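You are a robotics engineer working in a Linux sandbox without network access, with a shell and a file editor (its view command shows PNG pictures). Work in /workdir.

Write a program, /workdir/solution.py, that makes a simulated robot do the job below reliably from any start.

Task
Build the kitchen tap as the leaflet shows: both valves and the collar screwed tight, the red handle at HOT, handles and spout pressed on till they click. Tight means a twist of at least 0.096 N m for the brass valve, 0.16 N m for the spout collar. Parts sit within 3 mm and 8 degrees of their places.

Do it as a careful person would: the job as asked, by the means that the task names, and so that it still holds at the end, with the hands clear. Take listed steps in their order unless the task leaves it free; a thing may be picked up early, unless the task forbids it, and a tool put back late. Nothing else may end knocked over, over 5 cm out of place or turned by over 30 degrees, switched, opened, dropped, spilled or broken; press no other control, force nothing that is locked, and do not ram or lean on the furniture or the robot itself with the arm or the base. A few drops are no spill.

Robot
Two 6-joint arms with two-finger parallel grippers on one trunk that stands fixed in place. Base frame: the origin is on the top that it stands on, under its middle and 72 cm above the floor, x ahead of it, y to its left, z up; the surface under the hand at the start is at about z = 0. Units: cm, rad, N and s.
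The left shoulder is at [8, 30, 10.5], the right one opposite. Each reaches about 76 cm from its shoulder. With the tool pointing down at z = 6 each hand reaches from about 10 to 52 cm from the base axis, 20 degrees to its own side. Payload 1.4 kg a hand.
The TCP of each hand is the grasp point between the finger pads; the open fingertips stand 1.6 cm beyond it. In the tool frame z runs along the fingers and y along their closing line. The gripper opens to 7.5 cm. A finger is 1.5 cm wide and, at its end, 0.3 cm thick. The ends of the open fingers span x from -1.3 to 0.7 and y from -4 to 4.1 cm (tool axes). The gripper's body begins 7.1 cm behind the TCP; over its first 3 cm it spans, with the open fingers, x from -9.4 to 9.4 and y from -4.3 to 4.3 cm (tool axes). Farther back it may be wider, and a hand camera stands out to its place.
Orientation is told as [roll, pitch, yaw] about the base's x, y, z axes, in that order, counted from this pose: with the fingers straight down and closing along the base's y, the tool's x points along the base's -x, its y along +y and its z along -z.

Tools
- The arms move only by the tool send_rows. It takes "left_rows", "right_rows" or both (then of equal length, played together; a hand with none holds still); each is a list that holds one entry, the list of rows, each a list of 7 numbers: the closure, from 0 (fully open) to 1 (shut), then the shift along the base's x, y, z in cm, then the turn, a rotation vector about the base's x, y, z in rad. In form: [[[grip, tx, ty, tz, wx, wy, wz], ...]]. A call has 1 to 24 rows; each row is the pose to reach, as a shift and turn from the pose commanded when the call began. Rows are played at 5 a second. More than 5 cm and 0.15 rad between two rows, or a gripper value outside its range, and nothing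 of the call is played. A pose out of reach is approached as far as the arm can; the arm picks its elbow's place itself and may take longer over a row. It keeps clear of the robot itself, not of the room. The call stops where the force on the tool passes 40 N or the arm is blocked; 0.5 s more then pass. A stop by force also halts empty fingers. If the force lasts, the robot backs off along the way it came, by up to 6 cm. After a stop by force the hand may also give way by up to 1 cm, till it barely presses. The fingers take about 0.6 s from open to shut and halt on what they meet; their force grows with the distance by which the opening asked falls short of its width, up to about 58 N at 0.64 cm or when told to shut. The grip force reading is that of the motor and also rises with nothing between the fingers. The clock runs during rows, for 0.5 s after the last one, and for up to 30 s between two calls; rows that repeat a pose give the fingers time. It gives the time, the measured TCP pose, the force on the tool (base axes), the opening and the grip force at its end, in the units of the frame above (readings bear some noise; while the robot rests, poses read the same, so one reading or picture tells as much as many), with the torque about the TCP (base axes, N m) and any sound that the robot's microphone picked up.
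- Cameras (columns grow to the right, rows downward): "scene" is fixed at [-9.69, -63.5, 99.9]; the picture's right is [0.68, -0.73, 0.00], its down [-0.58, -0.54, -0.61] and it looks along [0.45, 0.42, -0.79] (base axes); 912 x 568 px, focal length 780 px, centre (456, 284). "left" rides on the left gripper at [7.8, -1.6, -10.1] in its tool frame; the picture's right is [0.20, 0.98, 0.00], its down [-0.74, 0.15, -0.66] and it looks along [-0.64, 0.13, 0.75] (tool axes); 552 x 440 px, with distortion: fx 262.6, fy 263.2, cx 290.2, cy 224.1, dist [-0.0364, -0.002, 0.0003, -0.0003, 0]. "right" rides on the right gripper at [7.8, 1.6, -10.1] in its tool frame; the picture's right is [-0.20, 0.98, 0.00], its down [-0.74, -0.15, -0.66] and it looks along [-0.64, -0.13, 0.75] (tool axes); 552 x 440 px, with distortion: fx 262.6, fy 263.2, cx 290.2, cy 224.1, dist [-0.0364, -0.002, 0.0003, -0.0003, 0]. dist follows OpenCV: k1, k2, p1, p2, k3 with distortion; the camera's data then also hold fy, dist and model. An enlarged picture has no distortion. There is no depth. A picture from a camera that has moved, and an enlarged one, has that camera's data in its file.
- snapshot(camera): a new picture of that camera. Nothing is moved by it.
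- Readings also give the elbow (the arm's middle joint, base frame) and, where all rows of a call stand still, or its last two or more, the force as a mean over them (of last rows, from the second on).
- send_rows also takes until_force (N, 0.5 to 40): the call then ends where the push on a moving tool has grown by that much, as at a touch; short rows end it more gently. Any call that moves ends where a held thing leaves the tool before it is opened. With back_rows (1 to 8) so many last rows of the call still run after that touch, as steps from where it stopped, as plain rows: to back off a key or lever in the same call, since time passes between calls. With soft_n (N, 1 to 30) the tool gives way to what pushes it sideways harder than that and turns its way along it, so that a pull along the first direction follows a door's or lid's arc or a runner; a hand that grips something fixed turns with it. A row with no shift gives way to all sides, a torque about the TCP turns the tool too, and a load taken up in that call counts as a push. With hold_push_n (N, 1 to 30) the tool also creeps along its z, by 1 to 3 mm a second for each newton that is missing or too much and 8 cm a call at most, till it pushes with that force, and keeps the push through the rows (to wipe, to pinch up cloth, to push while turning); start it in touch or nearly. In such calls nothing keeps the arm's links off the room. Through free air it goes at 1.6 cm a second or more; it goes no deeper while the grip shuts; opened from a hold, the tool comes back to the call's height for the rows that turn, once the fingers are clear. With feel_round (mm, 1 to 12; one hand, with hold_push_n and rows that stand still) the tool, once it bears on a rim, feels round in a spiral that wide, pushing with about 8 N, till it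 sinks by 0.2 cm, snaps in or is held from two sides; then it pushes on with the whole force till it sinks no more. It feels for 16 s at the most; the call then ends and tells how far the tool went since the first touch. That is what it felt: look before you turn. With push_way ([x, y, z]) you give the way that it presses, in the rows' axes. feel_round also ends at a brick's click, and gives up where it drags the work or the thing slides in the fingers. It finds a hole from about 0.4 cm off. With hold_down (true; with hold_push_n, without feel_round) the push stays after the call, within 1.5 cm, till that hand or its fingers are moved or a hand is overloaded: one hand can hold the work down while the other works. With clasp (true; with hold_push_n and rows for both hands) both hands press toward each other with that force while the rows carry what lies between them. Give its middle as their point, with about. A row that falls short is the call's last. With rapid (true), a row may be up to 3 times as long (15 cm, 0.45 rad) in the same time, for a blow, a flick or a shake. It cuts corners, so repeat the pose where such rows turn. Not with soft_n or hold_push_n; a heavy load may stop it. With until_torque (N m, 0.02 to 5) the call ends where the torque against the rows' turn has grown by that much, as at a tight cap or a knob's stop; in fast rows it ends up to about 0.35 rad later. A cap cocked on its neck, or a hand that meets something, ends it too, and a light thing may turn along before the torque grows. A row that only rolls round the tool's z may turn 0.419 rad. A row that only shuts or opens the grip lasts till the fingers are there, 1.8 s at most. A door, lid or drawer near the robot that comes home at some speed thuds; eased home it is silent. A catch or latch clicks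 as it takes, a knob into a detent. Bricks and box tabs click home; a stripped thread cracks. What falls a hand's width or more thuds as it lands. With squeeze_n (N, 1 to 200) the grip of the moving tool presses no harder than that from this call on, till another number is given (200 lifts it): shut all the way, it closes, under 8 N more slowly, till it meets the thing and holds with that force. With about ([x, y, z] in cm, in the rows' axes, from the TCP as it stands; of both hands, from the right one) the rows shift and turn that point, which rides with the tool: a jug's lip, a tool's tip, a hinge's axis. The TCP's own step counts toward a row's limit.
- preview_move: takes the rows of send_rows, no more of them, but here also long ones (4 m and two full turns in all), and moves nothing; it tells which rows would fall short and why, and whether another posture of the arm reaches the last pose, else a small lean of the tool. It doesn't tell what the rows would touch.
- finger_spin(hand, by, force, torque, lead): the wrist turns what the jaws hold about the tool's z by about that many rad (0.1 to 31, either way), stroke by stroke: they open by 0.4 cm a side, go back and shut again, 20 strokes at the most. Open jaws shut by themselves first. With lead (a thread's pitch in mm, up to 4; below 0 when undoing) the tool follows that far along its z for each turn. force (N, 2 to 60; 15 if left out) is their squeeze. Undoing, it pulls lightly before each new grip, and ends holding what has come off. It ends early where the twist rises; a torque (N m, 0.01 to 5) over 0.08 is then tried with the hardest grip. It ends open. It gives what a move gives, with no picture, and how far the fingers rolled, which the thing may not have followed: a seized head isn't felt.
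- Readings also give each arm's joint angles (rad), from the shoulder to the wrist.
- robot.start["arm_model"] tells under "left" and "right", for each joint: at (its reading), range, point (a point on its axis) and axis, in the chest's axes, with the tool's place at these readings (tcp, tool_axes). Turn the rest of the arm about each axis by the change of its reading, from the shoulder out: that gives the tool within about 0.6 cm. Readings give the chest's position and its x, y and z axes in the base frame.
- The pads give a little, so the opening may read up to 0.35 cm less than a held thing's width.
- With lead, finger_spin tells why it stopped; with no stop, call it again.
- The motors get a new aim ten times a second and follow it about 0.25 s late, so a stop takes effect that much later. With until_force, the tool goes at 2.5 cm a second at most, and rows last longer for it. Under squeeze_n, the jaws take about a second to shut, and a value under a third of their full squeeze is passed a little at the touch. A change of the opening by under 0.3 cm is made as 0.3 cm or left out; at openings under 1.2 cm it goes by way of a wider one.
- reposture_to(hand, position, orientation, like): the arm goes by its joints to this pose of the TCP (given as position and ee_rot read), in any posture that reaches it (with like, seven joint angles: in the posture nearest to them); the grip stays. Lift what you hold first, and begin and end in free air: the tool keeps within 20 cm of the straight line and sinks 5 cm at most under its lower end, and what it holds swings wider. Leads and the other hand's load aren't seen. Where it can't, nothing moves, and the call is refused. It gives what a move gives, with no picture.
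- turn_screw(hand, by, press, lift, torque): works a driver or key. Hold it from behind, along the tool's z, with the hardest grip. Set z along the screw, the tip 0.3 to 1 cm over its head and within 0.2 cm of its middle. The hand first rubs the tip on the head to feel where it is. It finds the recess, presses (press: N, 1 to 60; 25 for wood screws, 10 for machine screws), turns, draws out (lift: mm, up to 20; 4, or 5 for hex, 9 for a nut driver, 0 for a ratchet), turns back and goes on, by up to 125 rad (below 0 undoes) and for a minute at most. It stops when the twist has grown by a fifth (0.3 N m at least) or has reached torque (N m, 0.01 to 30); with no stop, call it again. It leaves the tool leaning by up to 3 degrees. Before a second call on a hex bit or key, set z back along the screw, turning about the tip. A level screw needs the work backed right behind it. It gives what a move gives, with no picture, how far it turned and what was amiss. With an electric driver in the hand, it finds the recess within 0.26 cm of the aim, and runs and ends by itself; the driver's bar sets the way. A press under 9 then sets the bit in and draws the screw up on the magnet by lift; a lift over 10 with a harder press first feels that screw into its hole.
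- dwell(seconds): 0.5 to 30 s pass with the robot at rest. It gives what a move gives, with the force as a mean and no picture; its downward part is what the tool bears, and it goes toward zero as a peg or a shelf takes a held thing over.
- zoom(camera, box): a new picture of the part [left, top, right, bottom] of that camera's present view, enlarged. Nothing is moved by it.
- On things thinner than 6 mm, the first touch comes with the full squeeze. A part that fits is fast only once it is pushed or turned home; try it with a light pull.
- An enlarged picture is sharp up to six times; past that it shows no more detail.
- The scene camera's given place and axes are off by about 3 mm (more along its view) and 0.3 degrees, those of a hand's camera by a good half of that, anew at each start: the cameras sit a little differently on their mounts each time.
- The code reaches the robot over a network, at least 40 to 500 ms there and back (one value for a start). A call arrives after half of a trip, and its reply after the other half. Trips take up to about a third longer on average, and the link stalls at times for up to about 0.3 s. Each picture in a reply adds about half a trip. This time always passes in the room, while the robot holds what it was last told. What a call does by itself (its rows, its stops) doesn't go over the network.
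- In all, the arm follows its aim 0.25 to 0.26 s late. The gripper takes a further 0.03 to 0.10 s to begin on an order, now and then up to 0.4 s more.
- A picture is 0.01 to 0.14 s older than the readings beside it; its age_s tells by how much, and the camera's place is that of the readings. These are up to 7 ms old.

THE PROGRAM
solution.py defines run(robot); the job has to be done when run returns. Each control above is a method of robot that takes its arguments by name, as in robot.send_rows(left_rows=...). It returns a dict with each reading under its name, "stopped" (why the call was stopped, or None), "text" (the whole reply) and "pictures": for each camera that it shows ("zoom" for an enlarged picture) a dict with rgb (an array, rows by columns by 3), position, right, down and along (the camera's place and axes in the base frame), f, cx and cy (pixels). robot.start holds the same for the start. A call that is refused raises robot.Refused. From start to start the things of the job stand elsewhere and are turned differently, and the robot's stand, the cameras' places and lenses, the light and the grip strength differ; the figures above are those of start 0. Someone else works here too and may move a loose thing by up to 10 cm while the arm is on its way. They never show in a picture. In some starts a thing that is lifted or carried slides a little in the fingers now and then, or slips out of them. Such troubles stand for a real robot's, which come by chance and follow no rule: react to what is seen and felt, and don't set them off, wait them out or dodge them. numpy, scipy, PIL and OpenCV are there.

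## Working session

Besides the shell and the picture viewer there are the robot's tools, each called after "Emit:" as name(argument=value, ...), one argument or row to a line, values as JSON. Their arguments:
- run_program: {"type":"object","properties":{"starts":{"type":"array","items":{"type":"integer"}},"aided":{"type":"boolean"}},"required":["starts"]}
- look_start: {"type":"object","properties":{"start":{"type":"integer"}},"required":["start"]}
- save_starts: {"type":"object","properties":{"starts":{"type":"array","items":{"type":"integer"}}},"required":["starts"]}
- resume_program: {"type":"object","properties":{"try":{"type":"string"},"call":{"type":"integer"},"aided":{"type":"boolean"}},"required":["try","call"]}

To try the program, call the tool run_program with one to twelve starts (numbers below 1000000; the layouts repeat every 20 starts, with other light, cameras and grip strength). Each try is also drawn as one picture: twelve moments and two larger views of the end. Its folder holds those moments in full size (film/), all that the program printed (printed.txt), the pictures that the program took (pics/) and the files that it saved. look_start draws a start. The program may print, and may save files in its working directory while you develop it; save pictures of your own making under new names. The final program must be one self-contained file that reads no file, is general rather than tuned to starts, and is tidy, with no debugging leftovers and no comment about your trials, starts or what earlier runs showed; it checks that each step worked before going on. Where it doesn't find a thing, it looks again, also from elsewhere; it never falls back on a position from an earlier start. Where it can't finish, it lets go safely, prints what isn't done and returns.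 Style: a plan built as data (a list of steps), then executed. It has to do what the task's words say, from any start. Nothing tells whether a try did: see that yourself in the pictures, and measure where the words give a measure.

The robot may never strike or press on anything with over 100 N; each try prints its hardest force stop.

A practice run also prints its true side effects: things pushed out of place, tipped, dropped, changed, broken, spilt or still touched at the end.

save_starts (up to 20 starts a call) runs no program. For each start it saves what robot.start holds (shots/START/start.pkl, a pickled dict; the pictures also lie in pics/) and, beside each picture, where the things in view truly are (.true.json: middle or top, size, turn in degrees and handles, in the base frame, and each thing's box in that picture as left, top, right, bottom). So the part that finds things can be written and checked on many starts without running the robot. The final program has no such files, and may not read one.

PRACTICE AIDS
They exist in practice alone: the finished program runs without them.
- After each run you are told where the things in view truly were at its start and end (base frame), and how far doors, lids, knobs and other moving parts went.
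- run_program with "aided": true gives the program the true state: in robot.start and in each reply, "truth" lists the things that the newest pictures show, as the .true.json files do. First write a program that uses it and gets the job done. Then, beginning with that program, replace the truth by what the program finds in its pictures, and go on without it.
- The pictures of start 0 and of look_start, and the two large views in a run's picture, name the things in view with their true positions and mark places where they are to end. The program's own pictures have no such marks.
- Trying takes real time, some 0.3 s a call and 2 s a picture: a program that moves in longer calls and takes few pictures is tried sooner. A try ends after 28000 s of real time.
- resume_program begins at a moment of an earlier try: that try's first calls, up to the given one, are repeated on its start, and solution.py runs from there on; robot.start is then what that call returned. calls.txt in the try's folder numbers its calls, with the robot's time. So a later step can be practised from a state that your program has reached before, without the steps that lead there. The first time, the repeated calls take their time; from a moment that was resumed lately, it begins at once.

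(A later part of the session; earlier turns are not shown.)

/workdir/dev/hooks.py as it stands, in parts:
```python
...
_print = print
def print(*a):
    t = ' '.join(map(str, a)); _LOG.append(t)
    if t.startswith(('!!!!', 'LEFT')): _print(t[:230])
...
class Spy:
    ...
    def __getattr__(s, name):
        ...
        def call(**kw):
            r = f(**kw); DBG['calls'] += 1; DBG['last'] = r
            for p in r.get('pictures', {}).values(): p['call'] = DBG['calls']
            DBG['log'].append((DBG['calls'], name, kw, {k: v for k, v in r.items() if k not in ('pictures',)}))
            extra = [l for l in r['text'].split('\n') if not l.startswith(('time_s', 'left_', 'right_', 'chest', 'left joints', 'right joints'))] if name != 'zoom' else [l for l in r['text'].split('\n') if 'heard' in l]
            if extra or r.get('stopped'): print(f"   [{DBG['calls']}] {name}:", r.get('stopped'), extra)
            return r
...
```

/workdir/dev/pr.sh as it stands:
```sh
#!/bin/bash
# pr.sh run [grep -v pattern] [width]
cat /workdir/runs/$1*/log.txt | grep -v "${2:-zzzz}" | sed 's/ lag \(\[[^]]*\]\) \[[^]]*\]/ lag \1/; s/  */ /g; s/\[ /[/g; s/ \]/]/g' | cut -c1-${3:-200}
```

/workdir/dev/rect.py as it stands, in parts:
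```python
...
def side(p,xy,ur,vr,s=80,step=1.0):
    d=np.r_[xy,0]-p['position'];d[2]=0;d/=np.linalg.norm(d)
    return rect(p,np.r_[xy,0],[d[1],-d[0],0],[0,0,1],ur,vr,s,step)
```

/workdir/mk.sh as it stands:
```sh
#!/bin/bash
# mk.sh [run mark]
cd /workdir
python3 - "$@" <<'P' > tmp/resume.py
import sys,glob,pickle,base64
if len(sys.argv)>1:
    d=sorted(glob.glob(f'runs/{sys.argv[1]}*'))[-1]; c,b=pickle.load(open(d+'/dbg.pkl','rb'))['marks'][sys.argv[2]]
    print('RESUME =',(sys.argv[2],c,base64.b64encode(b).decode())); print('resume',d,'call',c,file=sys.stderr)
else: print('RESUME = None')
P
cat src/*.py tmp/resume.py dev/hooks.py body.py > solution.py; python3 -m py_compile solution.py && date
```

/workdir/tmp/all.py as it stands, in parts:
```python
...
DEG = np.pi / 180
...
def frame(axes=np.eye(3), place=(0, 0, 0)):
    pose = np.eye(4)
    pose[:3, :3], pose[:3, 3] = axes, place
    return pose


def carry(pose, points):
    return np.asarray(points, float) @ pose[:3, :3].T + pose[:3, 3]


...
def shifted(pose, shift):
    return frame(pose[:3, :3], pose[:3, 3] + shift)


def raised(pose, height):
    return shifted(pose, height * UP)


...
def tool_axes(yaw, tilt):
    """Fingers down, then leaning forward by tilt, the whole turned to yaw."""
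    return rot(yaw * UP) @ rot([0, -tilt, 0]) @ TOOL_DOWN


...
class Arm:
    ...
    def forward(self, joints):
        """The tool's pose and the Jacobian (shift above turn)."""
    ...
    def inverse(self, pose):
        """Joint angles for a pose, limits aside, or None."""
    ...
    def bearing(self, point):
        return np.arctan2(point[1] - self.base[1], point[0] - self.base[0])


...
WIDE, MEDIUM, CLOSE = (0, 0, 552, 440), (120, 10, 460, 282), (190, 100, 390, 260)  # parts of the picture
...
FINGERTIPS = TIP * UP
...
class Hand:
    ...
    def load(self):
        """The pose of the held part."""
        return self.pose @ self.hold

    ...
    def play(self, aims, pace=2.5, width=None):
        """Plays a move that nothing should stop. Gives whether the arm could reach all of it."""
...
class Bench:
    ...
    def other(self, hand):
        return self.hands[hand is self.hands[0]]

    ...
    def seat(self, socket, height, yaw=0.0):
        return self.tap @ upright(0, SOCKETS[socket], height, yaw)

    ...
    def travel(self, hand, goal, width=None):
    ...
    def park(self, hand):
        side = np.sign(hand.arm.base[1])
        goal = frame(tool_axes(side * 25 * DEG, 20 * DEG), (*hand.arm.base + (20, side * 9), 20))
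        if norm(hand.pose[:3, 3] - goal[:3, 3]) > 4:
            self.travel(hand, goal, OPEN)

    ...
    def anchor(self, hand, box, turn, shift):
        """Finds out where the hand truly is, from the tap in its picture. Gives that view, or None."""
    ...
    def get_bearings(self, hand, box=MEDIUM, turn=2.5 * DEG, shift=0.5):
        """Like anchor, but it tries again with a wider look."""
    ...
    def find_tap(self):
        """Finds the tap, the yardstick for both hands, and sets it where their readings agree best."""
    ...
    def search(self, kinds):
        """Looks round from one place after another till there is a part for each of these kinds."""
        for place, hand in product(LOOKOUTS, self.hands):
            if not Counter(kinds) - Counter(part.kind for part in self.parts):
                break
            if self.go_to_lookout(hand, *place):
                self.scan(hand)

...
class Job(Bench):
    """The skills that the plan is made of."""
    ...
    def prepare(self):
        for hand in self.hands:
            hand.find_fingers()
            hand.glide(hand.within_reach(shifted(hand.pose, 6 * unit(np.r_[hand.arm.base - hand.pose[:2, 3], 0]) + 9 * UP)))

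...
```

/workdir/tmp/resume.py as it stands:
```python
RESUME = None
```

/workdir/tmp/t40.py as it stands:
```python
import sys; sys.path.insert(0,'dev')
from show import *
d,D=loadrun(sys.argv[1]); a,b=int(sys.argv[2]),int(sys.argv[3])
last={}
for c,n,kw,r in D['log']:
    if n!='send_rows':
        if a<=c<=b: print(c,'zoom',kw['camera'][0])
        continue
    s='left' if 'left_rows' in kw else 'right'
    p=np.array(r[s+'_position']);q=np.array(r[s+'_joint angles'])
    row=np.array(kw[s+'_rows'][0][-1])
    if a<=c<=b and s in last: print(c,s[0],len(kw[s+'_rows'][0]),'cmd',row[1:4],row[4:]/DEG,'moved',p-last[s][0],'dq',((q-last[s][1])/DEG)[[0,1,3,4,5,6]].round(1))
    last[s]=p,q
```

```bash
cd /workdir; for s in 20 26; do dev/pr.sh 024_start$s "fit#" 400 | sed -n '/mark 9p/,$p' | grep -v "route\|^tap\|locate" | sed 's/spout est \[[^]]*\]//; s/true (\[[^]]*\],/true/; s/send_rows: //; s/| . tcp \[[^]]*\]//' | cut -c1-150 | head -34; echo; done
```

```text
== mark 9p at call 912
[920] follow 0.76  lean 0.0 yaw 62.5 true -28.0, 6)  yaw 58.2 lag [0.24 0.07 0.25] F [0. 0.1 -1.6] w 7.46
[937] hold2 foot [36.68 -4.2 9.03]  lean 1.1 yaw 64.7 true -26.0, 4)  yaw 7.8 lag [-0.14 0.13 1.15] F [0.3 0.7 -1.2] w 1.93
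[940] hold2 foot [36.72 -3.99 9.02]  lean 4.0 yaw 1.3 true -89.0, 4)  yaw -56.1 lag [-0.25 -0.23 1.27] F [-1.5 0.3 -1.3] w 1.93
[941] push -2.5  yaw -58.1 lag [0.23 -0.15 1.63] F [-1.4 1.2 1.1] w 1.93
[943] hold2 foot [36.73 -4.1 8.77]  lean 0.7 yaw -1.1 true -91.0, 1)  yaw -58.3 lag [0.03 -0.13 1.8] F [-1.4 1.2 1.1] w 1.93
[944] push -2.5  yaw -58.1 lag [0.26 -0.04 1.65] F [-1. 1. 0.1] w 1.93
[946] hold2 foot [36.73 -4.11 8.77]  lean 0.5 yaw -0.8 true -91.0, 1)  yaw -58.3 lag [0.06 -0.02 1.83] F [-1. 1. 0.1] w 1.93
[947] push -2.5  yaw -58.0 lag [0.3 -0.01 1.67] F [-0.5 1.6 0.1] w 1.93
[949] hold2 foot [36.72 -4.11 8.75]  lean 0.4 yaw -0.7 true -91.0, 0)  yaw -58.0 lag [0.09 0.03 1.83] F [-0.5 1.6 0.1] w 1.93
[950] push 2.5  yaw -57.1 lag [0.04 0.27 -1.3] F [-1.9 1.9 3.5] w 1.93
[952] hold2 foot [36.74 -4.1 8.74]  lean 0.7 yaw -0.1 true -90.0, 1)  yaw -56.9 lag [-0.19 0.31 -1.16] F [-1.9 1.9 3.5] w 1.93
[953] push 7.5  yaw -56.4 lag [-0.45 0.83 -4.34] F [-3.8 5.2 7.3] w 1.93
[955] hold2 foot [36.73 -4.11 8.72]  lean 0.7 yaw 0.1 true -90.0, 1)  yaw -56.5 lag [-0.67 0.88 -4.17] F [-3.8 5.2 7.3] w 1.93
[956] push 12.5  yaw -56.5 lag [-1.11 1.45 -7.27] F [-4. 4.1 9.6] w 1.92
[958] hold2 foot [36.69 -4.07 8.76]  lean 1.3 yaw -4.5 true -90.0, 1)  yaw -56.4 lag [-1.33 1.48 -7.12] F [-4. 4.1 9.6] w 1.92
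[959] push 12.5  yaw -48.4 lag [-0.87 1.44 -7.45] F [-3.3 3.5 8.9] w 1.92
[961] hold2 foot [36.68 -4.07 8.73]  lean 0.9 yaw 2.7 true -83.0, 1)  yaw -48.5 lag [-1.09 1.48 -7.29] F [-3.3 3.5 8.9] w 1.92
[962] push 12.5  yaw -48.9 lag [-0.82 1.15 -7.34] F [-3.9 2.5 9.6] w 1.92
[964] hold2 foot [36.69 -4.1 8.74]  lean 0.8 yaw 2.3 true -84.0, 1)  yaw -48.6 lag [-1.08 1.18 -7.16] F [-3.9 2.5 9.6] w 1.92
[965] push 12.5  yaw -50.7 lag [-0.7 1.09 -7.28] F [-2.8 1.9 8.6] w 1.93
[967] hold2 foot [36.7 -4.1 8.73]  lean 1.0 yaw 0.3 true -86.0, 2)  yaw -50.8 lag [-0.94 1.14 -7.15] F [-2.8 1.9 8.6] w 1.93
[968] push 17.5  yaw -51.4 lag [-1.14 1.65 -9.72] F [-0.2 -0.8 10.8] w 1.92
[970] hold2 foot [36.71 -4.08 8.73]  lean 2.1 yaw -0.9 true -86.0, 2)  yaw -51.2 lag [-1.39 1.69 -9.55] F [-0.2 -0.8 10.8] w 1.92
[971] push 17.5  yaw -50.5 lag [-1.02 1.69 -9.86] F [0.5 -0.4 10.] w 1.92
[973] hold2 foot [36.7 -4.11 8.69]  lean 2.1 yaw -0.5 true -86.0, 3)  yaw -50.4 lag [-1.25 1.77 -9.71] F [0.5 -0.4 10.] w 1.92
 [974] stopped in row 13 (left hand): the arm was blocked; the commanded pose is now the measured one ['stops so far: 1', 'stopped in row 13 (left han
== mark 9x at call 974
!!!! trouble Trouble('the left arm was stopped: stopped in row 13 (left hand): the arm was blocked; the commanded pose is now the measured one') ['per
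spout at middle: the left arm was stopped: stopped in row 13 (left hand): the arm was blocked; the commanded pose is now the measured one
 [975] None ['stops so far: 1']
 [976] None ['stops so far: 1']
 [977] None ['stops so far: 1']
 [978] None ['stops so far: 1']

== mark 9p at call 894
[903] follow 0.56  lean 0.0 yaw 63.5 true -26.0, 3)  yaw 60.3 lag [0.11 0.11 0.16] F [-0.3 0. -1.9] w 7.47
[916] hold2 foot [36.45 -3.83 9.03]  lean 2.0 yaw 65.7 true -24.0, 2)  yaw 8.1 lag [-0.04 0.47 0.79] F [1.8 -3.5 0.2] w 1.92
[919] hold2 foot [36.52 -3.87 8.85]  lean 1.5 yaw 0.8 true -89.0, 2)  yaw -57.3 lag [0.34 -0.08 1.9] F [-0.1 -0.9 -0.9] w 1.92
[920] push -2.5  yaw -58.5 lag [0.41 -0.18 1.62] F [-0.5 0.7 -2.1] w 1.92
[922] hold2 foot [36.51 -3.82 8.86]  lean 1.1 yaw 0.1 true -90.0, 1)  yaw -58.4 lag [0.3 -0.2 1.71] F [-0.5 0.7 -2.1] w 1.92
[923] push 2.5  yaw -59.0 lag [-0.09 0.33 -1.21] F [-1.4 1.8 3.6] w 1.92
[925] hold2 foot [36.51 -3.86 8.72]  lean 0.7 yaw -0.3 true -91.0, 1)  yaw -58.9 lag [-0.19 0.34 -1.1] F [-1.4 1.8 3.6] w 1.92
[926] push 7.5  yaw -59.0 lag [-0.65 1.05 -4.09] F [-3.5 2.8 5.5] w 1.92
[928] hold2 foot [36.51 -3.86 8.73]  lean 0.7 yaw -0.6 true -91.0, 1)  yaw -58.9 lag [-0.75 1.04 -3.99] F [-3.5 2.8 5.5] w 1.92
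[929] push 12.5  yaw -58.7 lag [-1.49 1.89 -6.94] F [-4.3 5. 9.8] w 1.92
[931] hold2 foot [36.53 -3.87 8.75]  lean 0.8 yaw -1.0 true -91.0, 1)  yaw -58.3 lag [-1.59 1.89 -6.8] F [-4.3 5. 9.8] w 1.92
[932] push 12.5  yaw -56.8 lag [-1.55 1.88 -7.18] F [-3. 4.8 10.5] w 1.92
[934] hold2 foot [36.55 -3.87 8.74]  lean 0.9 yaw 0.2 true -90.0, 1)  yaw -56.8 lag [-1.64 1.88 -7.09] F [-3. 4.8 10.5] w 1.92
 [935] stopped in row 14 (left hand): the arm was blocked; the commanded pose is now the measured one ['stops so far: 1', 'stopped in row 14 (left han
== mark 9x at call 935
!!!! trouble Trouble('the left arm was stopped: stopped in row 14 (left hand): the arm was blocked; the commanded pose is now the measured one') ['per
spout at middle: the left arm was stopped: stopped in row 14 (left hand): the arm was blocked; the commanded pose is now the measured one
 [936] None ['stops so far: 1']
 [937] None ['stops so far: 1']
 [938] None ['stops so far: 1']
 [939] None ['stops so far: 1']
 [940] None ['stops so far: 1']
 [941] None ['stops so far: 1']
 [942] None ['stops so far: 1']
 [943] None ['stops so far: 1']
 [944] None ['stops so far: 1']
 [945] None ['stops so far: 1']
 [946] None ['stops so far: 1']
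 [947] None ['stops so far: 1']
 [948] None ['stops so far: 1']
 [950] None ['stops so far: 1']
 [951] None ['stops so far: 1']
 [953] None ['stops so far: 1']
```

```bash
cd /workdir && cat > tmp/t42.py <<'P'
import re,glob,sys
for d in sorted(glob.glob(f'runs/{sys.argv[1]}_start*')):
    L=open(d+'/log.txt').read().split('\n'); step=None; out={}; 
    for l in L:
        m=re.match(r'#### step (\d)',l)
        if m: step=m.group(1)
        m=re.search(r'push ([-\d.]+) \| (.).* lag \[([^]]*)\] .* F \[([^]]*)\]',l)
        if m: out.setdefault(step,[]).append((float(m.group(1)),m.group(2),round(float(m.group(3).split()[2]),1),float(m.group(4).split()[2])))
        if 'snap' in l: out.setdefault(step,[]).append('SNAP')
        if 'blocked' in l and 'send_rows' in l: out.setdefault(step,[]).append('BLK')
    s=d[-7:]
    for k,v in out.items():
        keep=[]
        for i,x in enumerate(v):
            if isinstance(x,str): keep.append(x)
            elif i+1==len(v) or v[i-1]=='SNAP' or v[i+1]=='BLK' or (not isinstance(v[i+1],str) and v[i+1][0]<x[0]): keep.append(f'{x[0]:.0f}{x[1]}({x[2]},{x[3]:.0f})')
        s+=f' |{k}: '+' '.join(keep)
    print(s)
P
python3 tmp/t42.py 024
```

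```text
start20 |4: SNAP 18l(-5.1,18) |5: SNAP 18r(-4.2,16) |7: 28r(-6.2,23) |9: 18l(-9.9,10) BLK SNAP 22l(-10.6,22)
start21 |4: SNAP 18l(-5.1,17) |5: SNAP 18r(-4.0,15) |7: 28r(-6.1,24) |9: SNAP BLK
start22 |4: SNAP 18l(-4.7,17) |5: SNAP 18r(-4.3,17) |7: 28r(-6.1,22) |9: 18l(-9.4,13) BLK 12l(-7.7,9) BLK 18l(-9.5,13) BLK
start23 |4: SNAP 18l(-4.7,18) |5: SNAP 23r(-4.9,21) |7: 28r(-5.8,21) |9: 12l(-7.4,9) BLK 12l(-7.3,9) BLK SNAP 18l(-9.7,13)
start24 |4: SNAP 23l(-6.0,20) |5: SNAP 18r(-4.2,17) |7: 28r(-6.1,23) |9: SNAP BLK
start25 |4: SNAP 23l(-6.0,21) |5: SNAP 23r(-4.9,20) |7: 28r(-5.8,21) |9: 18l(-10.1,12) BLK 12l(-7.6,9) BLK 18l(-10.0,13) BLK
start26 |4: SNAP 18l(-4.7,17) |5: SNAP 18r(-4.0,16) |7: 28r(-6.0,22) |9: 12l(-7.2,10) BLK 12l(-7.6,9) BLK 12l(-7.7,11) BLK
start27 |4: SNAP 23l(-5.8,22) |5: SNAP 23r(-5.0,22) |7: 28r(-6.0,22) |9: 12l(-7.0,9) BLK
start28
start29 |4: SNAP 23l(-5.7,22) |5: SNAP 23r(-5.2,22) |7: 28r(-7.2,24)
start30 |4: SNAP 23l(-5.9,22) |5: SNAP 18r(-4.2,18) |7: 28r(-6.7,24) 38r(-9.3,37) 33r(-8.2,30) BLK 28r(-6.3,28) |9: 12l(-7.2,8) BLK 12l(-7.3,10) BLK
start31
```

```bash
cd /workdir && cat > tmp/t43.py <<'P'
import re,glob,sys,pickle,numpy as np
names={'valve':'brass','red handle':'red tap','blue handle':'blue tap','spout':'swan'}
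def things(r):
    t=r.get('truth',[]); return t.get('things',[]) if isinstance(t,dict) else t
for d in sorted(glob.glob(f'runs/{sys.argv[1]}_start*')):
    L=open(d+'/log.txt').read().split('\n'); D=None; kind=None
    for l in L:
        m=re.match(r'plan (.*) (HOT|COLD|middle) (\w+) (.*)',l)
        if m: kind,hand,pl=m.group(1),m.group(3),m.group(4)
        m=re.match(r' *\[(\d+)\] send_rows: stopped in row (\d+).*left the tool',l)
        if m:
            D=D or pickle.load(open(d+'/dbg.pkl','rb')); c=int(m.group(1)); log=D['log']
            print(d[-7:],kind,hand,pl,'call',c,'row',m.group(2),'of',len(log[c-1][2][hand+'_rows'][0]) if hand+'_rows' in log[c-1][2] else '?', 'heard' in log[c-1][3]['text'] and log[c-1][3]['text'].split('heard')[1][:20])
            for k in (c-3,c-1,c,c+1,c+3,c+6):
                r=log[k][3]; p=r.get(hand+'_position')
                t=[(x['centre'],x.get('tilt')) for x in things(r) if names.get(kind,kind) in x['name']]
                if p: print('     ',k+1,p,r.get(hand+'_grip_width'),t)
P
python3 tmp/t43.py 024 | cut -c1-140
```

```text
start23 valve right tilt 24 pick 30 place 29 call 92 row 5 of 7 False
      90 [35.36, 12.11, 6.04] 1.63 [([35.5, 13.0, 3.9], 0), ([42.8, 13.0, 3.9], 0)]
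      92 [35.47, 12.19, 8.96] 0.0 [([35.5, 13.0, 3.9], 0), ([42.8, 13.0, 3.9], 0)]
      93 [35.47, 12.18, 8.95] 0.0 [([35.5, 13.0, 3.9], 0), ([42.8, 13.0, 3.9], 0)]
      94 [35.47, 12.18, 8.95] 0.0 [([35.5, 13.0, 3.9], 0), ([42.8, 13.0, 3.9], 0)]
      96 [35.45, 12.2, 8.96] 0.0 [([35.5, 13.0, 3.9], 0), ([42.8, 13.0, 3.9], 0)]
      99 [27.08, -32.93, 18.77] 3.11 [([35.5, 13.0, 3.9], 0), ([42.8, 13.0, 3.9], 0)]
start23 valve left tilt 12 pick -30 place -30 call 394 row 16 of 16 False
      392 [36.39, 4.33, 11.98] 3.4 [([36.6, -12.5, 10.1], 0), ([36.6, 4.5, 10.6], 0)]
      394 [36.63, 4.76, 12.27] 1.66 [([36.6, -12.5, 10.1], 0), ([36.6, 4.5, 10.5], 0)]
      395 [36.61, 4.75, 12.27] 3.44 [([36.6, -12.5, 10.1], 0), ([36.6, 4.5, 10.5], 0)]
      396 [36.5, 4.47, 12.49] 3.44 [([36.6, -12.5, 10.1], 0), ([36.6, 4.5, 10.5], 0)]
      398 [36.47, 4.38, 12.39] 1.63 [([36.6, -12.5, 10.1], 0), ([36.6, 4.5, 10.5], 0)]
start24 valve left tilt 12 pick -30 place -30 call 339 row 7 of 7 False
      337 [36.12, 3.46, 12.82] 3.37 [([36.5, -12.5, 10.1], 0), ([36.5, 4.5, 10.6], 0)]
      339 [35.99, 3.75, 12.47] 1.9 [([36.5, -12.5, 10.1], 0), ([36.6, 4.5, 10.6], 0)]
      340 [36.41, 4.07, 12.37] 1.65 [([36.5, -12.5, 10.1], 0), ([36.6, 4.5, 10.5], 0)]
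      341 [36.37, 4.02, 12.38] 3.35 [([36.5, -12.5, 10.1], 0), ([36.6, 4.5, 10.5], 0)]
      343 [36.25, 3.33, 12.6] 3.35 [([36.5, -12.5, 10.1], 0), ([36.6, 4.5, 10.5], 0)]
      346 [36.44, 4.03, 12.21] 1.67 [([36.5, -12.5, 10.1], 0), ([36.6, 4.5, 10.5], 0)]
start25 blue handle left tilt 32 pick -7 place -55 call 572 row 7 of 7 False
      570 [37.86, 25.8, 3.79] 3.98 [([38.3, 25.8, 2.7], 0)]
      572 [37.62, 25.74, 6.29] 2.03 [([37.7, 25.8, 2.7], 0)]
      573 [37.61, 25.76, 6.28] 0.1 [([37.7, 25.8, 2.7], 0)]
      574 [37.61, 25.76, 6.28] 0.1 [([37.7, 25.8, 2.7], 0)]
      576 [37.61, 25.76, 6.28] 0.1 [([37.7, 25.8, 2.7], 0)]
      579 [25.98, 38.67, 19.86] 5.52 [([37.7, 25.8, 2.7], 0)]
start27 collar right tilt 12 pick 30 place 41 call 825 row 4 of 18 False
      823 [25.05, 1.72, 6.01] 3.74 [([24.9, 1.8, 4.5], 1)]
      825 [24.97, 1.57, 14.91] 0.19 [([24.8, 1.8, 2.3], 0)]
      826 [25.02, 1.54, 14.9] 0.0 [([24.8, 1.8, 2.3], 0)]
      827 [25.02, 1.54, 14.9] 0.0 [([24.8, 1.8, 2.3], 0)]
      829 [25.06, 1.53, 14.92] 0.0 [([24.8, 1.8, 2.3], 0)]
      832 [25.78, -39.16, 19.93] 5.17 [([24.8, 1.8, 2.3], 0)]
start27 collar right tilt 12 pick 75 place 41 call 976 row 7 of 7 False
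      974 [24.96, 1.67, 3.79] 3.65 [([24.7, 1.8, 2.3], 0)]
      976 [24.79, 1.36, 5.71] 2.21 [([24.4, 1.3, 2.3], 0)]
      977 [24.8, 1.35, 5.74] 0.0 [([24.4, 1.3, 2.3], 0)]
      978 [24.8, 1.35, 5.74] 0.0 [([24.4, 1.3, 2.3], 0)]
      980 [24.82, 1.34, 5.74] 0.0 [([24.4, 1.3, 2.3], 0)]
      983 [26.0, -34.51, 18.85] 5.25 [([24.4, 1.3, 2.3], 0)]
start28 shroud right tilt 20 pick -35 place 48 call 396 row 7 of 7 False
      394 [24.22, -27.08, 3.15] 3.89 [([24.0, -26.8, 2.1], 0), ([27.5, -33.2, 2.1], 0)]
      396 [24.18, -26.99, 6.09] 2.42 [([23.9, -26.6, 2.1], 0), ([27.5, -33.2, 2.1], 0)]
      397 [24.18, -27.02, 6.08] 0.86 [([23.9, -26.6, 2.1], 0), ([27.5, -33.2, 2.1], 0)]
      398 [24.18, -27.0, 6.08] 0.0 [([23.9, -26.6, 2.1], 0), ([27.5, -33.2, 2.1], 0)]
      400 [24.18, -27.0, 6.08] 0.0 [([23.9, -26.6, 2.1], 0), ([27.5, -33.2, 2.1], 0)]
      403 [25.78, -39.77, 19.64] 5.42 [([23.9, -26.6, 2.1], 0), ([27.5, -33.2, 2.1], 0)]
start30 spout right tilt 17 pick 1 place -15 call 1088 row 3 of 24 False
      1086 [28.81, -20.65, 5.84] 1.9 [([33.1, -27.1, 5.2], 91)]
      1088 [28.4, -20.76, 12.23] 0.0 [([32.9, -26.8, 3.4], 90)]
      1089 [28.39, -20.76, 12.21] 0.0 [([32.9, -26.8, 3.4], 90)]
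      1090 [28.39, -20.76, 12.21] 0.0 [([32.9, -26.8, 3.4], 90)]
      1092 [28.39, -20.76, 12.21] 0.0 [([32.9, -26.8, 3.4], 90)]
      1095 [26.21, -38.02, 19.58] 7.51 [([32.9, -26.8, 3.4], 90)]
start31 valve left tilt 12 pick -30 place -30 call 251 row 2 of 7 False
      249 [42.66, 12.58, 5.5] 2.26 [([36.4, -12.5, 10.1], 0), ([42.9, 13.0, 3.9], 0)]
      251 [42.4, 12.66, 5.83] 1.66 [([36.4, -12.5, 10.1], 0), ([42.8, 13.0, 3.9], 0)]
      252 [42.42, 12.7, 5.81] 1.63 [([36.4, -12.5, 10.1], 0), ([42.8, 13.1, 3.9], 0)]
      253 [42.41, 12.71, 5.81] 1.63 [([36.4, -12.5, 10.1], 0), ([42.8, 13.1, 3.9], 0)]
      255 [42.27, 12.8, 8.67] 1.63 [([36.4, -12.5, 10.1], 0), ([42.6, 13.1, 6.7], 1)]
      258 [42.72, 12.7, 7.91] 1.63 [([36.4, -12.5, 10.1], 0), ([43.1, 13.0, 6.0], 0)]
```

```bash
cd /workdir && dev/pr.sh 024_start31 "zzz" 400 | sed -n '/step 1 /,$p' | sed 's/true (\[\([^]]*\)\], /true \1 (/; s/send_rows: //; s/ lag.*w / w /' | grep -v "route\|stops so far" | cut -c1-170 | head -42
```

```text
#### step 1 valve at HOT
plan valve HOT left tilt 12 pick -30 place -30
 fit#97 [239] valve 0.65 c0.39 n194 d=[0.21 0.2 -0.47] rot=[0.78 -0.3 -1.03]
[239] locate valve est [42.84 13.31 3.9] lean 0.0 true 42.8, 13.0, 3.9 (-90.0, 0) | l tcp [41.58 13.87 11.38] yaw -29.2 w 3.89
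 fit#98 [242] valve 0.70 c0.36 n316 d=[0.04 0.05 -0.] rot=[-0.19 0.08 0.27]
[242] locate valve est [42.88 13.36 3.9] lean 0.0 true 42.8, 13.0, 3.9 (-90.0, 0) | l tcp [42.05 13.67 8.97] yaw -30.8 w 3.89
 fit#99 [244] valve 0.71 c0.36 n318 d=[-0.04 -0.05 0.] rot=[-0.02 -0.04 0.11]
[244] locate valve est [42.84 13.31 3.9] lean 0.0 true 42.8, 13.0, 3.9 (-90.0, 0) | l tcp [42.79 13.25 6.6] yaw -30.8 w 3.89
 fit#100 [248] valve 0.67 c0.34 n317 d=[0.05 0.04 0.01] rot=[0.01 0.19 -0.03]
[248] locate valve est [42.89 13.35 3.9] lean 0.0 true 42.8, 13.0, 3.9 (-90.0, 0) | l tcp [42.83 13.23 5.56] yaw -30.8 w 3.89
 fit#101 [250] valve 0.73 c0.45 n275 d=[0.11 -0.04 0.29] rot=[-0.4 -0.27 2.8]
 fit#102 [250] valve 0.73 c0.46 n273 d=[0.11 -0.04 0.29] rot=[-0.38 -0.26 3.]
[250] hold1 foot [43.07 13.08 1.19] valve est [42.96 13.32 3.89] lean 0.1 true 42.9, 13.0, 3.9 (-87.0, 0) | l tcp [42.79 13.24 5.26] yaw -30.8 w 2.26
 [251] stopped in row 2 (left hand): the held thing left the tool; the commanded pose is now the measured one ['stopped in row 2 (left hand): the held thing left the tool
== mark 1x at call 251
!!!! trouble Trouble('the left arm was stopped: stopped in row 2 (left hand): the held thing left the tool; the commanded pose is now the measured one') ['perform:1514', 
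valve at HOT: the left arm was stopped: stopped in row 2 (left hand): the held thing left the tool; the commanded pose is now the measured one
[264] circle 0.25 foot [43.12 13.06 3.06] | l tcp [42.75 13.26 7.12] yaw -33.4 w 1.63
[265] circle 0.37 foot [43.14 13.08 3.05] | l tcp [42.78 13.26 7.12] yaw -33.5 w 1.63
[266] circle 0.49 foot [43.16 13.11 3.05] | l tcp [42.79 13.28 7.12] yaw -33.4 w 1.63
[267] circle 0.61 foot [43.18 13.1 3.05] | l tcp [42.82 13.28 7.12] yaw -33.5 w 1.63
[268] circle 0.73 foot [43.21 13.11 3.04] | l tcp [42.84 13.28 7.11] yaw -33.4 w 1.63
[268] lowered short 1.84 [0.21 -0.] | l tcp [42.84 13.28 7.11] yaw -33.4 w 1.63
 fit#103 [276] tap 0.62 c0.36 n390 d=[0.36 0.45 0.34] rot=[0.75 -0.15 -0.3]
 fit#104 [279] tap 0.67 c0.35 n396 d=[-0.06 -0.39 -0.07] rot=[-1.86 0.48 -0.33]
tap [36.57 -4.28 0.] -0.9120782714154021 [(array([0.01, 0.16, -0.55]), array([1.33, 2.27, 0.62]), array([-0.02, 0.39, 0.01])), (array([-0.01, -0.16, -0.16]), array([0.71,
== mark 1+ at call 279
#### step 1 valve at HOT
 fit#105 [282] tap 0.62 c0.49 n196 d=[-0.14 -0.21 0.02] rot=[-1.64 1.28 -0.56]
 fit#106 [286] shroud 0.29 c0.11 n342 d=[-0.53 0.77 0.78] rot=[-1.73 0.06 -10.1]
 fit#107 [286] blue handle 0.37 c0.23 n251 d=[-0.15 0.19 -0.2] rot=[0.07 -0.89 -1.46]
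 fit#108 [286] bush 0.33 c0.15 n194 d=[-0.2 0.25 -0.16] rot=[1.43 0.75 -12.88]
 fit#109 [286] collar 0.67 c0.28 n304 d=[-0.14 0.22 0.27] rot=[-0.62 -0.06 4.25]
 identify [25.58 1.3 2.41] ['shroud', 'collar', 'collar'] -> collar
 fit#110 [287] red handle 0.85 c0.38 n216 d=[-0.03 0. 0.04] rot=[0.07 0.19 0.07]
 identify [42.81 19.44 3.44] ['red handle', 'red handle'] -> red handle
 fit#111 [288] valve 0.13 c0.07 n282 d=[0.34 -0.34 0.73] rot=[1.17 3.36 13.38]
 fit#112 [288] limiter 0.39 c0.30 n126 d=[0.06 -0.01 -0.05] rot=[-0.1 -0.8 -2.65]
 identify [36.34 12.52 1.86] ['limiter', 'limiter'] -> None
 fit#113 [289] valve 0.24 c0.09 n236 d=[0.12 -0.15 -0.27] rot=[0.84 0.46 41.59]
 fit#114 [289] limiter 0.28 c0.15 n109 d=[-0.02 0.05 -0.12] rot=[-0.29 -0.26 2.93]
 identify [44.72 11.55 1.94] ['limiter', 'limiter'] -> None
```

```bash
cd /workdir && cat > tmp/t44.py <<'P'
import re,glob,sys
for d in sorted(glob.glob(f'runs/{sys.argv[1]}_start*')):
    L=open(d+'/log.txt').read().split('\n'); n=0; out=[]; kind=None; holds=0; err=None
    for l in L:
        m=re.match(r'plan (.*) (HOT|COLD|middle) (\w+)',l)
        if m: kind=m.group(1)[:4]+m.group(2)[0]+m.group(3)[0]
        if ' circle ' in l: n+=1
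        m=re.search(r'hold2 .* est \[([^]]*)\] lean ([\d.]+).* true \(\[([^]]*)\]',l)
        if m:
            holds+=1; e=[float(x) for x in m.group(1).split()]; t=[float(x) for x in m.group(3).split(',')]; err=(round(t[0]-e[0],2),round(t[1]-e[1],2))
        m=re.search(r'lowered short ([-\d.]+)',l)
        if m:
            s=float(m.group(1)); out.append(f"{kind}:{holds}"+(f"/c{n}" if n else '')+(f" SHORT{s}" if s>0.2 else '')+(f" e{err}" if n or s>0.2 or (err and max(map(abs,err))>0.15) else '')); n=0; holds=0
    print(d[-2:],' '.join(out))
P
python3 tmp/t44.py 024
```

```text
20 valvCr:3 valvHl:2 shroHr:3 shroCr:3 red Hl:2 blueCl:4 e(-0.08, -0.17) limimr:2 bushmr:2 collmr:2 spoumr:3/c1 SHORT0.44 e(-0.07, -0.11)
21 valvCr:2 valvHl:2 shroHr:4 shroCr:3 red Hl:2 blueCl:7/c1 e(-0.06, 0.08) limimr:3 bushml:4 collml:4 spoumr:2
22 valvCr:2 valvHl:3 shroHr:7 e(-0.16, 0.05) shroHr:6 shroCr:3 red Hl:4 blueCl:5 limimr:2 bushmr:2 collmr:2 spoumr:4 SHORT0.34 e(-0.04, 0.05)
23 valvCr:2 valvHl:3 shroHr:2 shroCr:3 e(-0.18, -0.05) red Hl:2 blueCl:3/c2 e(-0.14, -0.02) limimr:4 bushmr:2 collmr:2 spoumr:2
24 valvCr:4 valvHl:3 shroHr:3 shroCr:3 red Hl:3 blueCl:4 limimr:4 bushmr:5 collml:2 spoumr:2/c1 e(0.01, -0.02)
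25 valvCr:3 valvHl:3 shroHr:5 shroCr:3 red Hl:4 blueCl:4 limimr:3 bushmr:2 collml:3 spoumr:4 e(-0.15, -0.21)
26 valvCr:4 valvHl:3 shroHr:3 shroCr:4 red Hl:2 e(-0.16, 0.06) blueCl:2 limimr:2 bushmr:2 collmr:2 spoumr:2/c2 SHORT0.22 e(0.01, -0.05)
27 valvCr:2 valvHl:4 shroHr:2 shroCr:5 red Hl:2 blueCl:2 limimr:2 bushmr:2 collmr:2 spoumr:6/c1 e(-0.08, -0.12)
28 valvCr:2 valvHl:2 shroHr:2 shroCr:2 red Hl:3/c5 SHORT1.34 e(0.31, -0.21) red Hl:1/c5 SHORT1.36 e(0.39, -0.25) red Hl:7/c5 SHORT0.96 e(0.37, -0.42) red Hl:3/c5 SHORT0.93 e(0.41, -0.44) red Hl:0 e(0.41, -0.44) red Hl:7 SHORT0.27 e(0.08, 0.06) red Hl:5/c5 SHORT0.96 e(0.38, -0.51) red Hl:4/c5 SHORT0.82 e(0.28, -0.5) red Hl:7/c5 SHORT0.85 e(0.4, -0.54) red Hl:7/c5 SHORT0.83 e(0.18, -0.63) red Hl:0/c4 SHORT0.34 e(0.18, -0.63)
29 valvCr:3 valvHl:4 shroHr:6 shroCr:4 red Hl:2 blueCr:2 limimr:2 bushmr:5 SHORT0.23 e(-0.04, 0.08)
30 valvCr:6 valvHl:3 shroHr:5 shroCr:2 red Hl:5 blueCl:3 limimr:2 bushmr:3 collmr:5 spoumr:4
31 valvCr:5 valvHl:0/c5 SHORT1.84 e(0.01, -0.02)
```

```bash
cd /workdir && f() { sed 's/true (\[\([^]]*\)\], /true \1 (/; s/send_rows: //; s/ lag.*w / w /; s/foot \[[^]]*\]//' | grep -v "route\|stops so far" | cut -c1-150; }; dev/pr.sh 024_start22 "fit#" 400 | sed -n '/step 2 /,/mark 2x /p' | f | tail -13; echo; dev/pr.sh 024_start28 "fit#" 400 | sed -n '/step 2 /,/mark 3 /p' | f | tail -9
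```

```text
[1319] push 12.5 | l tcp [36.19 -3.87 16.99] yaw -57.2 w 1.9
[1321] hold2  spout est [30.08 -4.02 19.13] lean 0.2 yaw -0.9 true 30.2, -2.6, 19.4 (-103.0, 1) | l tcp [36.33 -3.71 16.89] yaw -57.2 w 1.9
[1322] push 12.5 | l tcp [36.27 -3.88 16.98] yaw -55.8 w 1.9
[1324] hold2  spout est [30.09 -3.21 19.39] lean 1.0 yaw -9.2 true 30.1, -2.9, 19.4 (-101.0, 1) | l tcp [36.32 -3.82 16.89] yaw -56.1 w 1.9
[1325] push 12.5 | l tcp [36.25 -3.91 16.99] yaw -39.1 w 1.9
[1327] hold2  spout est [30.43 -4.09 19.65] lean 1.5 yaw -0.2 true 30.3, -4.8, 19.6 (-84.0, 1) | l tcp [36.43 -3.82 16.84] yaw -38.8 w 1.9
[1328] push 17.5 | l tcp [36.33 -3.91 16.68] yaw -30.4 w 1.9
[1330] hold2  spout est [30.5 -5.16 19.66] lean 1.5 yaw 9.0 true 30.5, -5.7, 19.6 (-76.0, 1) | l tcp [36.47 -3.94 16.82] yaw -30.7 w 1.9
== mark 9x++ at call 1331
!!!! trouble Trouble('the left arm was stopped: stopped in row 5 (left hand): the arm was blocked; the commanded pose is now the measured one') ['perf
spout at middle: the left arm was stopped: stopped in row 5 (left hand): the arm was blocked; the commanded pose is now the measured one
== mark end at call 1331
LEFT ['spout at middle']

 [489] None ['head pan, tilt: [-0.354, 1.009]']
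 [490] None ['head pan, tilt: [-0.354, 1.009]']
[490] lowered short 0.19 [0.07 0.02] | r tcp [36.09 4.08 11.97] yaw 49.1 w 3.89
 [491] None ['head pan, tilt: [-0.354, 1.009]']
 [492] None ['head pan, tilt: [-0.354, 1.009]']
[493] follow 0.07 shroud est [36.6 4.5 10.57] lean 0.0 true 36.7, 4.2, 10.6 (-95.0, 4) | r tcp [35.98 4.12 11.95] yaw 49.2 w 5.4
 [494] None ['head pan, tilt: [-0.354, 1.009]']
== mark 2p at call 494
== mark 3 at call 494
```

```bash
cd /workdir && cat > tmp/t45.py <<'P'
import re,glob,sys,pickle,numpy as np
np.set_printoptions(precision=2,suppress=True,linewidth=200)
def things(r):
    t=r.get('truth',[]); return t.get('things',[]) if isinstance(t,dict) else t
for s,a,b in ((28,470,493),):
    D=pickle.load(open(f'runs/024_start{s}/dbg.pkl','rb'))
    for c,n,kw,r in D['log'][a-1:b]:
        if n=='zoom': print(c,'zoom'); continue
        if 'right_rows' not in kw: continue
        t=[(x['centre'],x.get('tilt')) for x in things(r) if 'shroud' in x['name'] and x['centre'][2]>5]
        print(c,np.array(kw['right_rows'][0][-1][1:4]),r['right_position'],(np.array(r['right_joint angles'])[[0,4,5,6]]*57.3).round(1),t)
P
python3 tmp/t45.py;  f() { sed 's/true (\[\([^]]*\)\], /true \1 (/; s/send_rows: //; s/ lag.*w / w /; s/foot \[[^]]*\]//' | grep -v "route\|stops so far\|head pan" | cut -c1-150; }; dev/pr.sh 024_start28 "fit#" 400 | sed -n '/step 2 /,/mark 3 /p' | f | grep hold2;  dev/pr.sh 024_start22 "fit#" 400 | awk '/step 2 /{p=1} /mark 2x /{p=0} p' | f | grep hold2 | head -8
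```

```text
470 zoom
471 zoom
472 zoom
473 [ 0.01  0.07 -1.07] [36.55, 3.53, 15.79] [47.1 81.5 89.2  2.9] [([36.7, 4.5, 14.4], 2)]
474 [ 0.01 -0.16  0.  ] [36.51, 3.51, 15.8] [47.1 81.4 89.2  2.9] [([36.6, 4.5, 14.4], 2)]
475 [ 0.05 -0.14  0.  ] [36.6, 3.41, 15.73] [47.  81.2 89.2  2.8] [([36.6, 4.4, 14.3], 2)]
476 zoom
477 zoom
478 [-0.02  0.06 -0.4 ] [36.47, 3.37, 15.66] [47.1 79.3 89.3  2.9] [([36.5, 4.3, 14.3], 1)]
479 [ 0.1  -0.02 -0.4 ] [36.67, 3.33, 15.3] [46.9 78.2 89.3  2.9] [([36.6, 4.4, 13.9], 1)]
480 [-0.03  0.01 -0.4 ] [36.6, 3.38, 14.6] [46.9 76.5 89.2  2.9] [([36.6, 4.4, 13.2], 1)]
481 [ 0.02 -0.03 -0.4 ] [36.56, 3.41, 14.33] [47.  75.5 89.2  2.9] [([36.6, 4.4, 13.0], 1)]
482 [ 0.05 -0.05 -0.4 ] [36.66, 3.36, 13.9] [46.8 74.  89.1  2.8] [([36.6, 4.4, 12.5], 1)]
483 [-0.02 -0.01 -0.4 ] [36.64, 3.29, 13.69] [46.8 72.9 89.1  2.8] [([36.6, 4.3, 12.4], 1)]
484 [-0.01  0.03 -0.4 ] [36.69, 3.24, 13.34] [46.8 72.1 89.3  2.6] [([36.7, 4.2, 12.0], 1)]
485 [-0.05  0.07 -0.4 ] [36.58, 3.33, 13.08] [46.9 71.  89.2  2.7] [([36.6, 4.2, 11.7], 1)]
486 [ 0.03  0.   -0.4 ] [36.67, 3.25, 12.57] [46.8 70.1 89.2  2.7] [([36.6, 4.2, 11.2], 1)]
487 [-0.03  0.07 -0.4 ] [36.66, 3.37, 12.36] [46.9 69.  89.2  2.7] [([36.7, 4.3, 11.0], 1)]
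488 [-0.03 -0.03 -0.4 ] [36.72, 3.33, 12.07] [46.8 67.7 89.2  2.7] [([36.7, 4.3, 10.7], 0)]
489 [-0.08 -0.01 -0.33] [36.56, 3.41, 12.05] [47.  67.1 89.3  2.7] [([36.7, 4.2, 10.7], 0)]
490 [ 0.03 -0.07 -0.31] [36.67, 3.33, 12.01] [46.8 66.5 89.2  2.8] [([36.7, 4.2, 10.7], 0)]
491 [ 0.14 -0.05  0.57] [36.66, 3.34, 12.05] [46.9 66.5 89.2  2.7] [([36.7, 4.2, 10.7], 1)]
492 [0. 0. 0.] [36.68, 3.32, 12.05] [46.8 66.5 89.2  2.7] [([36.7, 4.2, 10.6], 4)]
493 zoom
[472] hold2  shroud est [36.55 4.43 15.92] lean 1.7 true 36.5, 4.4, 15.9 (-94.0, 2) | r tcp [35.99 3.99 17.26] yaw 49.8 w 3.89
[477] hold2  shroud est [36.65 4.42 14.37] lean 1.2 true 36.6, 4.4, 14.4 (-95.0, 1) | r tcp [36.1 4.03 15.66] yaw 49.1 w 3.89
[380] hold2  shroud est [37.2 5.12 15.69] lean 2.9 true 37.3, 5.3, 16.0 (-97.0, 3) | r tcp [37.03 5.03 17.04] yaw 49.9 w 3.91
[389] hold2  shroud est [36.07 4.17 14.07] lean 1.3 true 36.1, 4.2, 14.1 (-98.0, 2) | r tcp [35.91 4.1 15.5] yaw 48.8 w 3.91
[396] hold2  shroud est [36.34 4.56 14.68] lean 0.4 true 36.5, 4.6, 14.8 (-99.0, 0) | r tcp [36.21 4.48 16.05] yaw 48.4 w 3.91
[400] hold2  shroud est [36.4 4.61 14.25] lean 0.5 true 36.5, 4.7, 14.3 (-99.0, 0) | r tcp [36.35 4.59 15.56] yaw 48.5 w 3.91
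[409] hold2  shroud est [36.42 4.69 13.96] lean 0.0 true 36.5, 4.7, 14.8 (-99.0, 0) | r tcp [36.26 4.59 15.38] yaw 48.5 w 3.91
[418] hold2  shroud est [36.52 4.72 14.87] lean 1.1 true 36.4, 4.6, 14.8 (-99.0, 1) | r tcp [36.28 4.54 16.37] yaw 48.6 w 3.91
[427] hold2  shroud est [37.46 5.45 15.15] lean 3.2 true 37.3, 5.5, 15.4 (-95.0, 3) | r tcp [37.35 5.3 16.58] yaw 48.3 w 3.9
[584] hold2  shroud est [36.82 3.75 15.99] lean 2.7 true 36.8, 3.7, 16.0 (-71.0, 3) | r tcp [36.53 3.52 17.34] yaw 48.6 w 3.91
```

```bash
cd /workdir && python3 tmp/t40.py 024_start22 396 427 | sed 's/  */ /g; s/\[ /[/g; s/ \]/]/g' | cut -c1-130; grep -h "fit#.*\[4[012][0-9]" runs/024_start22/log.txt | sed 's/  */ /g' | cut -c1-120 | head -24
```

```text
396 zoom l
397 r 3 cmd [0.15 -0.07 0.] [-0. -0. 0.] moved [0.06 -0.02 0.15] dq [-0.1 0.3 -0.7 0.5 0. -0.1]
398 r 3 cmd [0.08 -0.01 -0.22] [-0. 0. -0.] moved [0.1 -0.04 -0.57] dq [-0.2 -0.3 1.8 -1.2 0. 0.]
399 zoom r
400 zoom l
401 r 3 cmd [0.11 -0.11 0.] [-0. 0. 0.] moved [0.05 -0.03 0.02] dq [0. -0.3 0.5 -0.4 -0.1 -0.2]
402 r 3 cmd [-0.05 0.2 0.] [-0. 0. 0.] moved [-0.05 0.11 0.49] dq [0.1 0.1 -1.2 0.6 0. 0.]
403 r 3 cmd [-0.02 0.07 -0.21] [-0. 0. -0.] moved [0.07 0.04 -0.26] dq [0. 0. 0.4 -0.4 0. 0.]
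404 r 2 cmd [-0.08 0.04 0.] [-0. 0. 0.] moved [0.06 -0.03 0.04] dq [-0.1 0. 0.1 -0.1 0. 0.1]
405 r 3 cmd [-0.15 0.06 0.] [-0. 0. 0.] moved [-0.23 0.11 -0.51] dq [0.4 0.1 1. -0.4 0.3 0.1]
406 r 4 cmd [0.1 -0.02 0.34] [-0. 0. -0.] moved [0.09 0.11 0.53] dq [0. 1. -3.1 1.7 -0.1 0.]
407 r 3 cmd [0. -0.15 0.] [-0. 0. -0.] moved [-0.08 -0.13 -0.48] dq [-0.1 -0.7 2.3 -1.2 0. 0.1]
408 zoom r
409 zoom l
410 r 5 cmd [0.08 -0.19 0.4] [-0. -0. 0.] moved [0.06 -0.27 1.11] dq [-0.4 0.4 -3.3 2.3 -0.3 -0.2]
411 r 5 cmd [-0.01 0.09 -0.44] [-0. 0. -0.] moved [0.05 0.04 -1.13] dq [0.1 -0.8 4.2 -2.6 0.1 0.]
412 r 5 cmd [-0.04 0.07 0.41] [-0. 0. -0.] moved [0.08 0.16 0.94] dq [0.1 0.9 -3.8 1.9 0. 0.]
413 r 4 cmd [-0.15 -0.11 -0.3] [-0. 0. -0.] moved [-0.15 -0.18 -0.91] dq [-0.1 -0.7 3.2 -1.4 0. 0.]
414 r 5 cmd [0.03 0.1 0.39] [-0. 0. -0.] moved [-0.01 0.24 1.07] dq [0.2 1. -4.2 2.2 0. 0.]
415 r 5 cmd [0.01 -0.17 -0.42] [-0. 0. -0.] moved [-0.13 -0.26 -1.] dq [0. -1.4 4.8 -2.3 0.2 0.]
416 r 5 cmd [0.17 0.12 0.34] [-0. 0. -0.] moved [0.21 0.13 1.03] dq [-0.2 1.4 -5. 2.5 -0.2 0.]
417 zoom r
418 zoom l
419 r 4 cmd [-0.04 -0.22 -0.28] [-0. -0. 0.] moved [-0.09 -0.18 -0.99] dq [0. -0.5 3.4 -1.6 0.1 0.]
420 r 5 cmd [-0.05 0.07 0.36] [-0. 0. -0.] moved [-0.12 0.12 1.09] dq [0.2 -0.2 -2.3 1.2 -0.1 0.]
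421 r 5 cmd [0.09 -0.07 -0.45] [-0.31 1.36 -0.1] moved [0.25 -0.01 -0.84] dq [-0.6 1.5 -0.9 0.6 -0.9 -0.1]
422 r 3 cmd [-0.16 -0.06 0.] [-0. 0. -0.] moved [-0.2 -0.23 0.11] dq [0.1 -0.4 0.3 0.4 0.1 0.1]
423 r 3 cmd [0.05 0.18 0.] [-0. 0. -0.] moved [0.25 0.42 0.07] dq [0.1 0.7 -1.3 -0.2 0. 0.]
424 r 4 cmd [-0.22 -0.27 0.] [-0. 0. 0.] moved [-0.37 -0.52 -0.56] dq [-0.1 -1.6 4.1 -1.1 0.1 0.1]
425 r 6 cmd [0.19 0.3 0.46] [-0. 0. -0.] moved [1.1 1.16 1.4] dq [-0.1 2.6 -7.6 0.8 -0.1 0.]
426 zoom r
427 zoom l
 fit#149 [400] tap 0.58 c0.29 n614 d=[-0.01 -0.03 -0.01] rot=[-0.01 -0.03 -0.05]
 fit#150 [400, 399] shroud 0.58 c0.24 n81 d=[-0.06 -0.04 0.06] rot=[-0.49 0.47 -0.01]
 fit#151 [400, 399] shroud 0.64 c0.25 n81 d=[-0.09 -0.04 0.06] rot=[-0.16 -0.24 -4.21]
 fit#152 [408] tap 0.69 c0.49 n388 d=[ 0.09 -0.06 0.02] rot=[ 0.05 0.03 -0.09]
 fit#153 [409] tap 0.57 c0.27 n603 d=[ 0.03 0.01 -0.03] rot=[-0.02 0.02 -0. ]
 fit#154 [409, 408] shroud 0.61 c0.02 n83 d=[ 0.1 0.08 -0.11] rot=[ 0.52 -0.61 -0.01]
 fit#155 [409, 408] shroud 0.60 c0.02 n83 d=[ 0.1 0.08 -0.11] rot=[ 0.53 -0.64 -0.02]
 fit#156 [417] tap 0.69 c0.52 n413 d=[-0.02 -0.04 -0.01] rot=[-0.16 0.05 -0.09]
 fit#157 [418] tap 0.57 c0.28 n643 d=[ 0.02 0.01 -0. ] rot=[-0.02 0.02 0.02]
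 fit#158 [418, 417] shroud 0.58 c0.23 n106 d=[ 0.05 0.08 -0.09] rot=[-0.45 -0.73 0.06]
 fit#159 [418, 417] shroud 0.56 c0.24 n104 d=[ 0.08 0.05 -0.07] rot=[-0.82 -0.48 8.27]
 fit#160 [426] tap 0.58 c0.48 n408 d=[-0.27 0.06 0.18] rot=[ 0.32 -2.19 0.18]
 fit#161 [427] tap 0.57 c0.29 n543 d=[-0.01 0.03 0.1 ] rot=[0.14 0.08 0.02]
 fit#162 [427, 426] shroud 0.63 c0.22 n88 d=[-0.09 -0.12 0.05] rot=[ 1.19 -0.13 -0.01]
 fit#163 [427, 426] shroud 0.61 c0.29 n83 d=[-0.15 -0.24 0.16] rot=[1.66 0.31 4.39]
```

```bash
cd /workdir && cat > body.py <<'P'
def run(robot):
    robot = Spy(robot); job = Job(robot); job.prepare(); job.find_tap(); rng = np.random.default_rng(0)
    for hand, socket, tilt in ((job.hands[1], 'HOT', 28), (job.hands[0], 'COLD', 32), (job.hands[1], 'middle', 14)):
        job.park(job.other(hand)); p = job.seat(socket, 15)[:3, 3]
        job.travel(hand, frame(tool_axes(hand.arm.bearing(p), tilt * DEG), p), 4.0); job.get_bearings(hand)
        for mode in ('direct', 'up', 'joint', 'joint2'):
            E, R = [], []; sign = 1
            for k in range(11):
                d = np.r_[rng.uniform(-.2, .2, 2), rng.uniform(-.3, .3)] if k % 2 == 0 else -d * rng.uniform(.5, 1.2)
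                before, rb = hand.pose, hand.read; aim = shifted(hand.aim, d)
                if mode == 'direct': hand.play([aim], 0.12)
                elif mode == 'up': hand.play([raised(aim, 0.8), aim], 0.25)
                else:
                    q = hand.arm.inverse(aim) + np.array([.3, -.4, -1.5, 1.5, .6, .6]) * DEG * (1 if mode == 'joint' else 1.8)
                    hand.play([hand.arm.forward(q)[0], aim], 0.25 if mode == 'joint' else 0.5)
                job.anchor(hand, MEDIUM, 1 * DEG, 0.3)
                if k: E.append(carry(hand.pose, FINGERTIPS) - carry(before, FINGERTIPS) - d); R.append(carry(hand.read, FINGERTIPS) - carry(rb, FINGERTIPS) - d)
            _print(hand.side[0], socket[0], mode, 'true', np.sqrt(np.mean(np.square(E), 0)), 'read', np.sqrt(np.mean(np.square(R), 0)))
P
sed -i "s/not l.startswith(('time_s', /not l.startswith(('time_s', 'head pan', 'stops so far', /" dev/hooks.py; ./mk.sh
```

```text
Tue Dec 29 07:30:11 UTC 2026
```

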